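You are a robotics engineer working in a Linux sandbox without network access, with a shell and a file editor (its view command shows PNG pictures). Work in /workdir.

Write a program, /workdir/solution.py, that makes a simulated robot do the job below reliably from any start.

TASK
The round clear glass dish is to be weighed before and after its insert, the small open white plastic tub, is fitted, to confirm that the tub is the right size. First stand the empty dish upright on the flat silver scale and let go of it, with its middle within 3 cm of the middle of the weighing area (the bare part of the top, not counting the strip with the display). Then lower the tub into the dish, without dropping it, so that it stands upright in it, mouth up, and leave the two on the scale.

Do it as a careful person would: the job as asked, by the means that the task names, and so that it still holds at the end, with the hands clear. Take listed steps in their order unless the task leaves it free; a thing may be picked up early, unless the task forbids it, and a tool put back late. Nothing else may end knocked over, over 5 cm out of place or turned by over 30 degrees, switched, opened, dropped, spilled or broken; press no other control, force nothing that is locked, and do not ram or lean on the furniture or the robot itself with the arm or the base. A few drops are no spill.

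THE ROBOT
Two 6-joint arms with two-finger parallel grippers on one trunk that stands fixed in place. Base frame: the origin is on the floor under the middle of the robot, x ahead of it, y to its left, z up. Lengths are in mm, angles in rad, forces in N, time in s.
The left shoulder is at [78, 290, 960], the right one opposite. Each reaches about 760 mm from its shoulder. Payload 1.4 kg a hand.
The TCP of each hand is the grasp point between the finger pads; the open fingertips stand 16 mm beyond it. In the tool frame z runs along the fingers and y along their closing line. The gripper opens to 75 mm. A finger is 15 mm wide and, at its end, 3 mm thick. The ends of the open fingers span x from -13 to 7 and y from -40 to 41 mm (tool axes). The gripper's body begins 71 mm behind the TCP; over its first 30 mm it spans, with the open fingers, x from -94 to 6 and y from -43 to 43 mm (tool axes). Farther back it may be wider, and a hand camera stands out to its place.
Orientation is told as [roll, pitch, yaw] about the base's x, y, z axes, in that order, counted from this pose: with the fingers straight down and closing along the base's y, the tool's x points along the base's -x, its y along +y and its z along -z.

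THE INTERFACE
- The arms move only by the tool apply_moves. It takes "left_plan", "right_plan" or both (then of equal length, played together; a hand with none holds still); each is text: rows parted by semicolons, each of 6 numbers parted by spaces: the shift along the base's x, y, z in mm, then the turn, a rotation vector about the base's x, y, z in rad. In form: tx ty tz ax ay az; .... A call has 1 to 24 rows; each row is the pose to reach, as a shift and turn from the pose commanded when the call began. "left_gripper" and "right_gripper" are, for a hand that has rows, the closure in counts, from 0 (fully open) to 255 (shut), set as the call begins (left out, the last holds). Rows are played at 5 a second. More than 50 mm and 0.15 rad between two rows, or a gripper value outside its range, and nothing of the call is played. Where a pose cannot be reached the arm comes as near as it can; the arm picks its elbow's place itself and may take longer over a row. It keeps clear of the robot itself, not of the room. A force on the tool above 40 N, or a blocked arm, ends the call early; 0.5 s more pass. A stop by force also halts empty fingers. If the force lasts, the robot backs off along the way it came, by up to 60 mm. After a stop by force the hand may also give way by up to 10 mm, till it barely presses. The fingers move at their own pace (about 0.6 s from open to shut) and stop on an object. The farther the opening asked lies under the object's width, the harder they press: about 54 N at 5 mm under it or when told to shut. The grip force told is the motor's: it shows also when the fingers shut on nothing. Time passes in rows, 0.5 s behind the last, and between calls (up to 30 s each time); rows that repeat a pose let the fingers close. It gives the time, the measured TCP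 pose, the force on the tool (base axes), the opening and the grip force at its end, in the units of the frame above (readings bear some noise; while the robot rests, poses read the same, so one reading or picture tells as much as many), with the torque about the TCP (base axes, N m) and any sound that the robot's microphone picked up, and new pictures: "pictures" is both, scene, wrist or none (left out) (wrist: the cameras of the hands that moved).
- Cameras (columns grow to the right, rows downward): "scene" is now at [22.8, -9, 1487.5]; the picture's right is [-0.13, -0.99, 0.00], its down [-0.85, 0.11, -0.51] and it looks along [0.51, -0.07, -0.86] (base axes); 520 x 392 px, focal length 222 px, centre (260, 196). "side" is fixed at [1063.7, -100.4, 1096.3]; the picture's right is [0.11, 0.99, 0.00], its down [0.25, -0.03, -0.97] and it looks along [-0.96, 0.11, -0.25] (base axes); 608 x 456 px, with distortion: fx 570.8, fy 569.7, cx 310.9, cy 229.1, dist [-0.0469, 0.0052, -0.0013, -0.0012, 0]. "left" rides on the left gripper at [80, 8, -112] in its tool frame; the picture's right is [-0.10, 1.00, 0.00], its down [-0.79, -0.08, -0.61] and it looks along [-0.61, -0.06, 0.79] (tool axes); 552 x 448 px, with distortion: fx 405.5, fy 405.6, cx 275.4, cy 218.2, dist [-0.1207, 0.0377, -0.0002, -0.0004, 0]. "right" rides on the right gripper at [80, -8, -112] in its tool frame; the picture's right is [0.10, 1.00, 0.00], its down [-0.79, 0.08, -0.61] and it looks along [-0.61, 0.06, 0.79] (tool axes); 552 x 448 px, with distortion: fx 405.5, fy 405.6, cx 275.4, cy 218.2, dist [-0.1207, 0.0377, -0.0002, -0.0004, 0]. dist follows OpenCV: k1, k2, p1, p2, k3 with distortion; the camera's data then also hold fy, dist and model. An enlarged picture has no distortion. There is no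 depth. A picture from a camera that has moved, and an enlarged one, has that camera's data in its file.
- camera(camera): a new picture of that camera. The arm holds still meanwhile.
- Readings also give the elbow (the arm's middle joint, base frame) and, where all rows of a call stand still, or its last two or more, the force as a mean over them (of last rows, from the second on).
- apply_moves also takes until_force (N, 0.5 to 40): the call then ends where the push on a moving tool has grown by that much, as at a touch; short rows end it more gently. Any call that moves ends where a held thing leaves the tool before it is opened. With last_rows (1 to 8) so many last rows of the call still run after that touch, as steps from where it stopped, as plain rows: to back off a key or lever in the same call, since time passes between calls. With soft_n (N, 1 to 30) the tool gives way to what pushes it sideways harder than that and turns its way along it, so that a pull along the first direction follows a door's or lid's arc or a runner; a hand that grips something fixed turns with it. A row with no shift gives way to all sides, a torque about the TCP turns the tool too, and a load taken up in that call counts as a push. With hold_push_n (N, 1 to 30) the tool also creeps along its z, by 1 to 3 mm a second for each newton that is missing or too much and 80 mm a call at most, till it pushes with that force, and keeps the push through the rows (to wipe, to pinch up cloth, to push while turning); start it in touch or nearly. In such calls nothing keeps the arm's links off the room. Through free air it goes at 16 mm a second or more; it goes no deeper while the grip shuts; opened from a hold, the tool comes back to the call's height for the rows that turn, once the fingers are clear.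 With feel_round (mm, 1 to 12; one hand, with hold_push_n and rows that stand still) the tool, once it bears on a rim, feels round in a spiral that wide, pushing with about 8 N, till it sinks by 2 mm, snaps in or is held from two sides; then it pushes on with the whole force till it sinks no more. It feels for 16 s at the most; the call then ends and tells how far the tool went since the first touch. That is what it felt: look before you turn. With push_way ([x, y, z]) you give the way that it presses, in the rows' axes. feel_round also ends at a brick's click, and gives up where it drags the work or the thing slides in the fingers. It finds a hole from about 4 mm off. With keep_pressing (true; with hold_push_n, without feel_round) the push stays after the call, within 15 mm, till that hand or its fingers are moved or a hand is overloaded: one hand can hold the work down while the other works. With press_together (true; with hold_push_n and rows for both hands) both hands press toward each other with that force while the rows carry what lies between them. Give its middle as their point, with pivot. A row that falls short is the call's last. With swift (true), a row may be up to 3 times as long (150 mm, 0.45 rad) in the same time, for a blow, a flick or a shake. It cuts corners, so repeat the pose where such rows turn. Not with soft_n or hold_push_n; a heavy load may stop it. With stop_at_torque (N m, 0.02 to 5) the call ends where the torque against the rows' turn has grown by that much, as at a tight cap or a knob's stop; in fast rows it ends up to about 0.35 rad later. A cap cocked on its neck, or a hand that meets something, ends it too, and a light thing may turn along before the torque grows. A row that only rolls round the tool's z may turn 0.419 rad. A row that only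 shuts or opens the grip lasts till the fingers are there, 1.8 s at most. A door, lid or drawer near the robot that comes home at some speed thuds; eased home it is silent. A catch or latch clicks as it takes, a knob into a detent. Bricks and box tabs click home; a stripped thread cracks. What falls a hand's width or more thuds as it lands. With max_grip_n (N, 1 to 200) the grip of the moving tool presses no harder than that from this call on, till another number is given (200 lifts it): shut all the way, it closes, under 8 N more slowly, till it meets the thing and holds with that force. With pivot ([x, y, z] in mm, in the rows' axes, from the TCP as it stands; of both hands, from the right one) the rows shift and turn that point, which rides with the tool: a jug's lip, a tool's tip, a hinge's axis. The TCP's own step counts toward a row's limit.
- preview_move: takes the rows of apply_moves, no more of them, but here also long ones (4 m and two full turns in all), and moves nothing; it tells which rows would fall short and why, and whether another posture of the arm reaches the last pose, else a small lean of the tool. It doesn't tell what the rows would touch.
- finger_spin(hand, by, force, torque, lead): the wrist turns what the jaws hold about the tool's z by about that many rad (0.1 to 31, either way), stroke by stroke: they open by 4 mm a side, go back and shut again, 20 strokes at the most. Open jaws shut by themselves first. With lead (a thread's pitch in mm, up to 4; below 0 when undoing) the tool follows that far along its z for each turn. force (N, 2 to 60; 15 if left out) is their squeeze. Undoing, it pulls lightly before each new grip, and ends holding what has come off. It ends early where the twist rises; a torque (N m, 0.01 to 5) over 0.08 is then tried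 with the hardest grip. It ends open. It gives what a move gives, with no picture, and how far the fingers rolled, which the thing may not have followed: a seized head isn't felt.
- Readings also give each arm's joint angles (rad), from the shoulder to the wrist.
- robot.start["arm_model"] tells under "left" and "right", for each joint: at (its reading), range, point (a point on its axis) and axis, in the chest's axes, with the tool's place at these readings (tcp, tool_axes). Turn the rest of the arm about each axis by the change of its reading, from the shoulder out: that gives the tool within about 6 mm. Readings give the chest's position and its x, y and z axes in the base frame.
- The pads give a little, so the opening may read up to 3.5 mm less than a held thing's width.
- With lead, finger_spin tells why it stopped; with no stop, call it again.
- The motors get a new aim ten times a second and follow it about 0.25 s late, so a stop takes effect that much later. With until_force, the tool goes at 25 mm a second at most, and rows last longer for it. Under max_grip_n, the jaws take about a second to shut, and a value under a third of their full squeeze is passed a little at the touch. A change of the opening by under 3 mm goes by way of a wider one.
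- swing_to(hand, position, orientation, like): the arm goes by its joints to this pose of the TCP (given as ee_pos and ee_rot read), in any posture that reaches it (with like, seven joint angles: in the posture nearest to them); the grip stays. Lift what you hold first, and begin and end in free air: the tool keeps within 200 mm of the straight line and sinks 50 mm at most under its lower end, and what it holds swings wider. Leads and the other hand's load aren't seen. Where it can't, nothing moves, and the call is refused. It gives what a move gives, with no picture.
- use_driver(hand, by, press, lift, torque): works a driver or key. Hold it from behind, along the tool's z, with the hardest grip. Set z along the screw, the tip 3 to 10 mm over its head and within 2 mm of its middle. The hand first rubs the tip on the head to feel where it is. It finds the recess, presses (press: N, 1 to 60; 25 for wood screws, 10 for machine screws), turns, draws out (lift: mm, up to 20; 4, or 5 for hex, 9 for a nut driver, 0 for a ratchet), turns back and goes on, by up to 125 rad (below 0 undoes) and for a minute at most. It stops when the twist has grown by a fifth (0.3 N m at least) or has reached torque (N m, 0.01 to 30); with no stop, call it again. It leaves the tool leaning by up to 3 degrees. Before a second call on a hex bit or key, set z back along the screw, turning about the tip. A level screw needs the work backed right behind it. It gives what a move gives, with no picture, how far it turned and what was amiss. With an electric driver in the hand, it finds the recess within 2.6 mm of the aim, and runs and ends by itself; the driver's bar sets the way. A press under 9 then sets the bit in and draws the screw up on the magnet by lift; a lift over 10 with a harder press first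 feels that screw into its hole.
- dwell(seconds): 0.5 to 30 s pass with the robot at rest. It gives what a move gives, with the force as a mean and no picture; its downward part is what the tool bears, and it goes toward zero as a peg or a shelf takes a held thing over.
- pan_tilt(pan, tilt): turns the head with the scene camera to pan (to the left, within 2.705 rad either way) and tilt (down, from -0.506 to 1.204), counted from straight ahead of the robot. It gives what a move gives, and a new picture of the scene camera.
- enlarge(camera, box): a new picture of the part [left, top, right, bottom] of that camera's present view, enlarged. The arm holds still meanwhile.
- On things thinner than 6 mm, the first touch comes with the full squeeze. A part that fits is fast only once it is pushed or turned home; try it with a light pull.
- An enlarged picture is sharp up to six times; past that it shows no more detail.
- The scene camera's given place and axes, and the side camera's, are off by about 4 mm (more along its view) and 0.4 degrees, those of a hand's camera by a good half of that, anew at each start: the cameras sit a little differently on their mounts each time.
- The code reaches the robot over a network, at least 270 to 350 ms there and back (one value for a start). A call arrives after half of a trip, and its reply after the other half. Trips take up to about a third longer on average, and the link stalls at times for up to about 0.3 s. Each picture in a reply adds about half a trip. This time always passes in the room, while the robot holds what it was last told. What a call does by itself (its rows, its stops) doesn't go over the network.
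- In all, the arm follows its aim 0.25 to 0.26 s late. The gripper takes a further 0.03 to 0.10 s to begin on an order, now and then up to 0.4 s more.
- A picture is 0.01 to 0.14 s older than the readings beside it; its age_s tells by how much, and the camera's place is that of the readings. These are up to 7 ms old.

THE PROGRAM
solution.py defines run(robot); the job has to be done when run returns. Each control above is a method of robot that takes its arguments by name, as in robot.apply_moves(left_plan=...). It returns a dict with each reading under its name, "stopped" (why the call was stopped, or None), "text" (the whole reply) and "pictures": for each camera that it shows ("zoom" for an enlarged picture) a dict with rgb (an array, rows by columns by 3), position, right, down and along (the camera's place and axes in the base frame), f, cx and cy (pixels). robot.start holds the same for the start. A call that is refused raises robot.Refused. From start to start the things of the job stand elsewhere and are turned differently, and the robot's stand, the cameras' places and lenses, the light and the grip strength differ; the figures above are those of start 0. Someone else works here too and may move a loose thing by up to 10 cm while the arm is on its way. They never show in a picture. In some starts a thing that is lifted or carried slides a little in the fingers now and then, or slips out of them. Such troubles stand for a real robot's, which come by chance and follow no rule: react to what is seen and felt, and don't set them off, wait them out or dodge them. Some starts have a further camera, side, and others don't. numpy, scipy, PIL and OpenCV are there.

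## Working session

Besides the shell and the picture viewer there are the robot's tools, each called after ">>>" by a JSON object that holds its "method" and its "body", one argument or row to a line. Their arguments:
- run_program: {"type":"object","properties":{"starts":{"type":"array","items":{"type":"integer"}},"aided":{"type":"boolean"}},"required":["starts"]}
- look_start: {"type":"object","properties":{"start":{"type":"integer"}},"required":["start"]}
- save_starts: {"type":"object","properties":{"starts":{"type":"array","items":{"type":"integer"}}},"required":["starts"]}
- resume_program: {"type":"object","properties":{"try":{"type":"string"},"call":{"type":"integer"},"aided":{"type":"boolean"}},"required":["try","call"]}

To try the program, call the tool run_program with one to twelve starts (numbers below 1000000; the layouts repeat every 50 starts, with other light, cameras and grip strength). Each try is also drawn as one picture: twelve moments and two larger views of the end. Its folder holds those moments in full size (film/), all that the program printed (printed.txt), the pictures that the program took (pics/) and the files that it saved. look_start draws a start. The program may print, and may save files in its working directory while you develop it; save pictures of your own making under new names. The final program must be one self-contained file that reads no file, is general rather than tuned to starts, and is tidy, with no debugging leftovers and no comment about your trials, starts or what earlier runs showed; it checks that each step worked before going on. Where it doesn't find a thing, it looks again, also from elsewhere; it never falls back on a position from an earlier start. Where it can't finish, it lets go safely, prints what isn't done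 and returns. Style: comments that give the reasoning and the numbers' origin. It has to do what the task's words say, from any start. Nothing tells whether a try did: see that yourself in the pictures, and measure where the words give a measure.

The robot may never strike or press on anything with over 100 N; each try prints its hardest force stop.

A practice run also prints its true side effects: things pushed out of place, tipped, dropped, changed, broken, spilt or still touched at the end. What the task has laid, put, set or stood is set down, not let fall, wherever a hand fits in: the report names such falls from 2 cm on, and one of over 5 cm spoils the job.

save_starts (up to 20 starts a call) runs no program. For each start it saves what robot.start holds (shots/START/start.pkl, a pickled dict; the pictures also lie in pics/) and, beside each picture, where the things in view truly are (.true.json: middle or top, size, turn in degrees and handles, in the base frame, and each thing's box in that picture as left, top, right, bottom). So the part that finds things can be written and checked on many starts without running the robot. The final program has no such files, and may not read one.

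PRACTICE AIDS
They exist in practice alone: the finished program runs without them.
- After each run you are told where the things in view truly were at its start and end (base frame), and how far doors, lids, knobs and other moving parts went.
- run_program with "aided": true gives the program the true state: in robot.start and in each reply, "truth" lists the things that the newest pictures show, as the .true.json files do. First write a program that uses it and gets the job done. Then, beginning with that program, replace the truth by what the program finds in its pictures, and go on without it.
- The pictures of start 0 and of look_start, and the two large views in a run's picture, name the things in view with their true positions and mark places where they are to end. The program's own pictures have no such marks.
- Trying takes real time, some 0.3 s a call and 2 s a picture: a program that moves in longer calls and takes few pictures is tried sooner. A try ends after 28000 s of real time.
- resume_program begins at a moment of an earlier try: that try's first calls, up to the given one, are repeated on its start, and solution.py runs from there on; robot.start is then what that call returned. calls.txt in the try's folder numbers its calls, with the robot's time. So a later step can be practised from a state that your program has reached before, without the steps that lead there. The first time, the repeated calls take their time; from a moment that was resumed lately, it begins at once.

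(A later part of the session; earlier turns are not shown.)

View /workdir/v/ends.png

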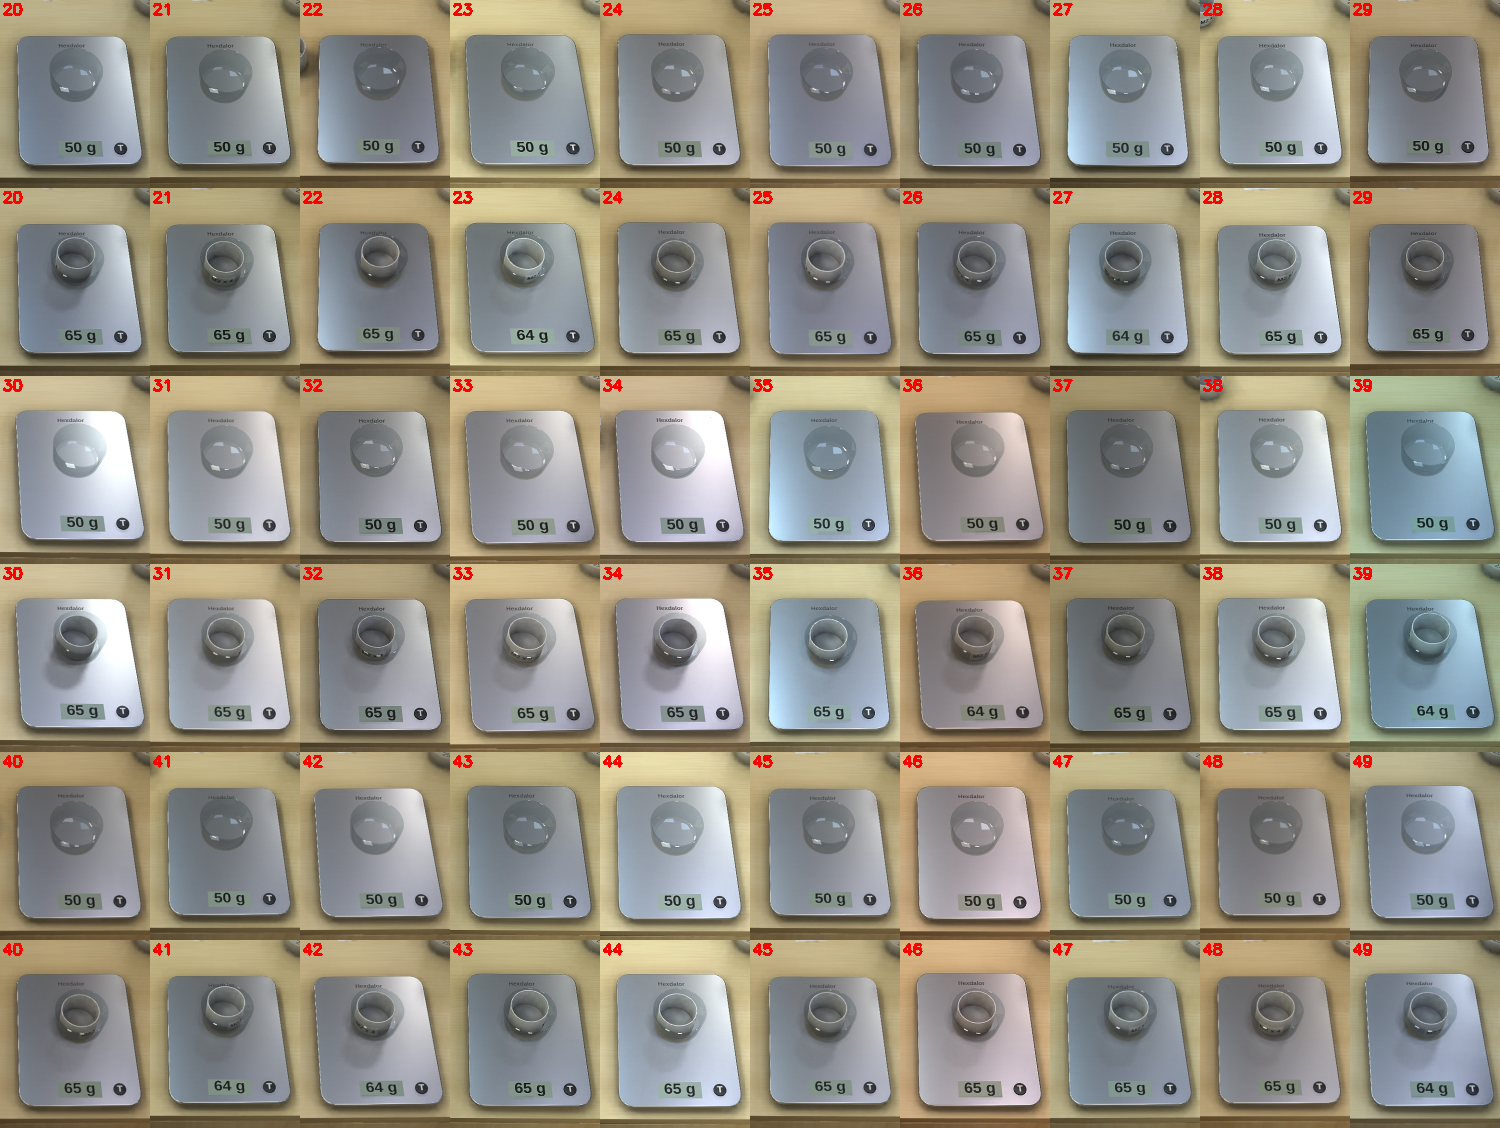

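View /workdir/v/moved2.png

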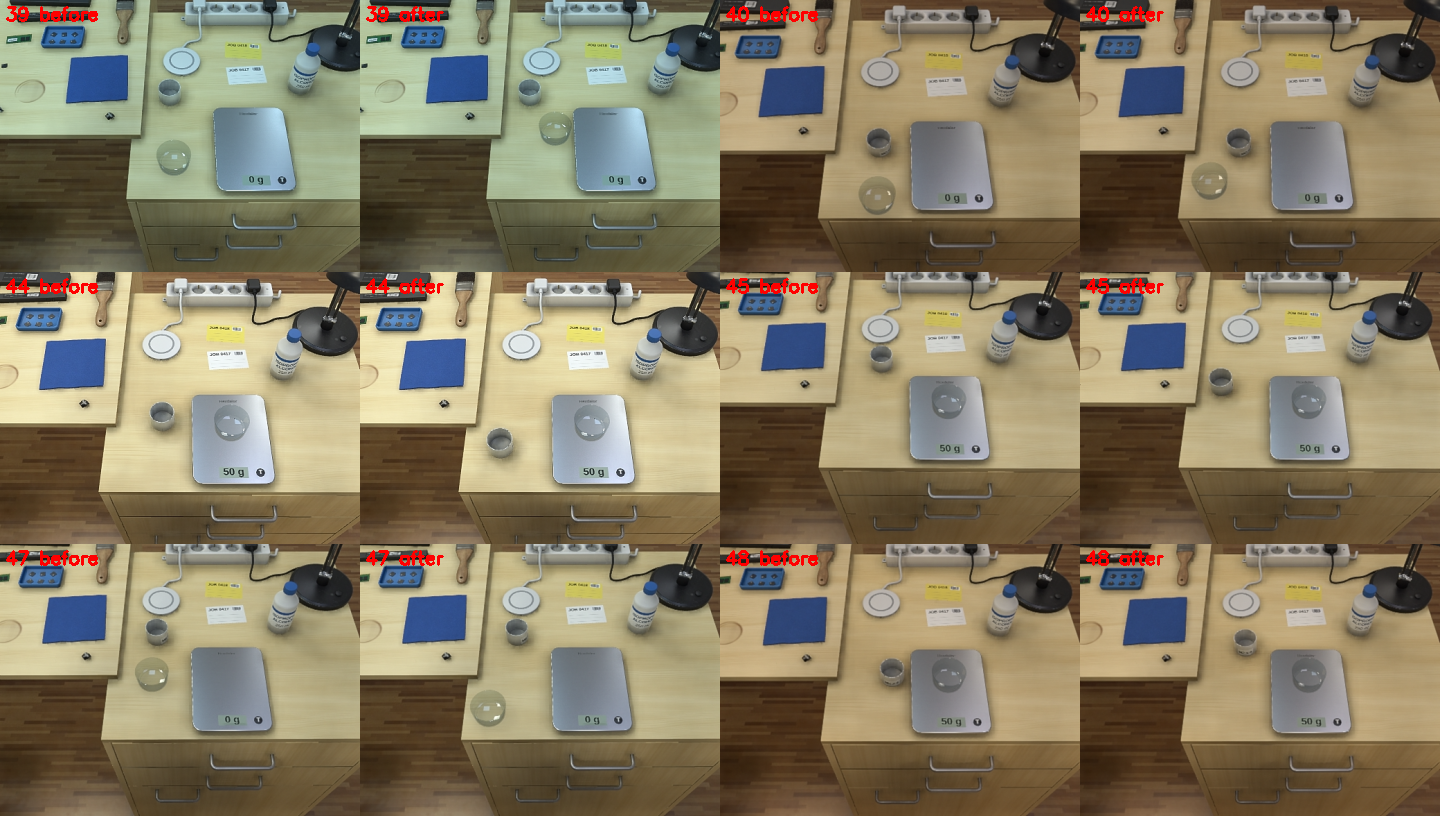

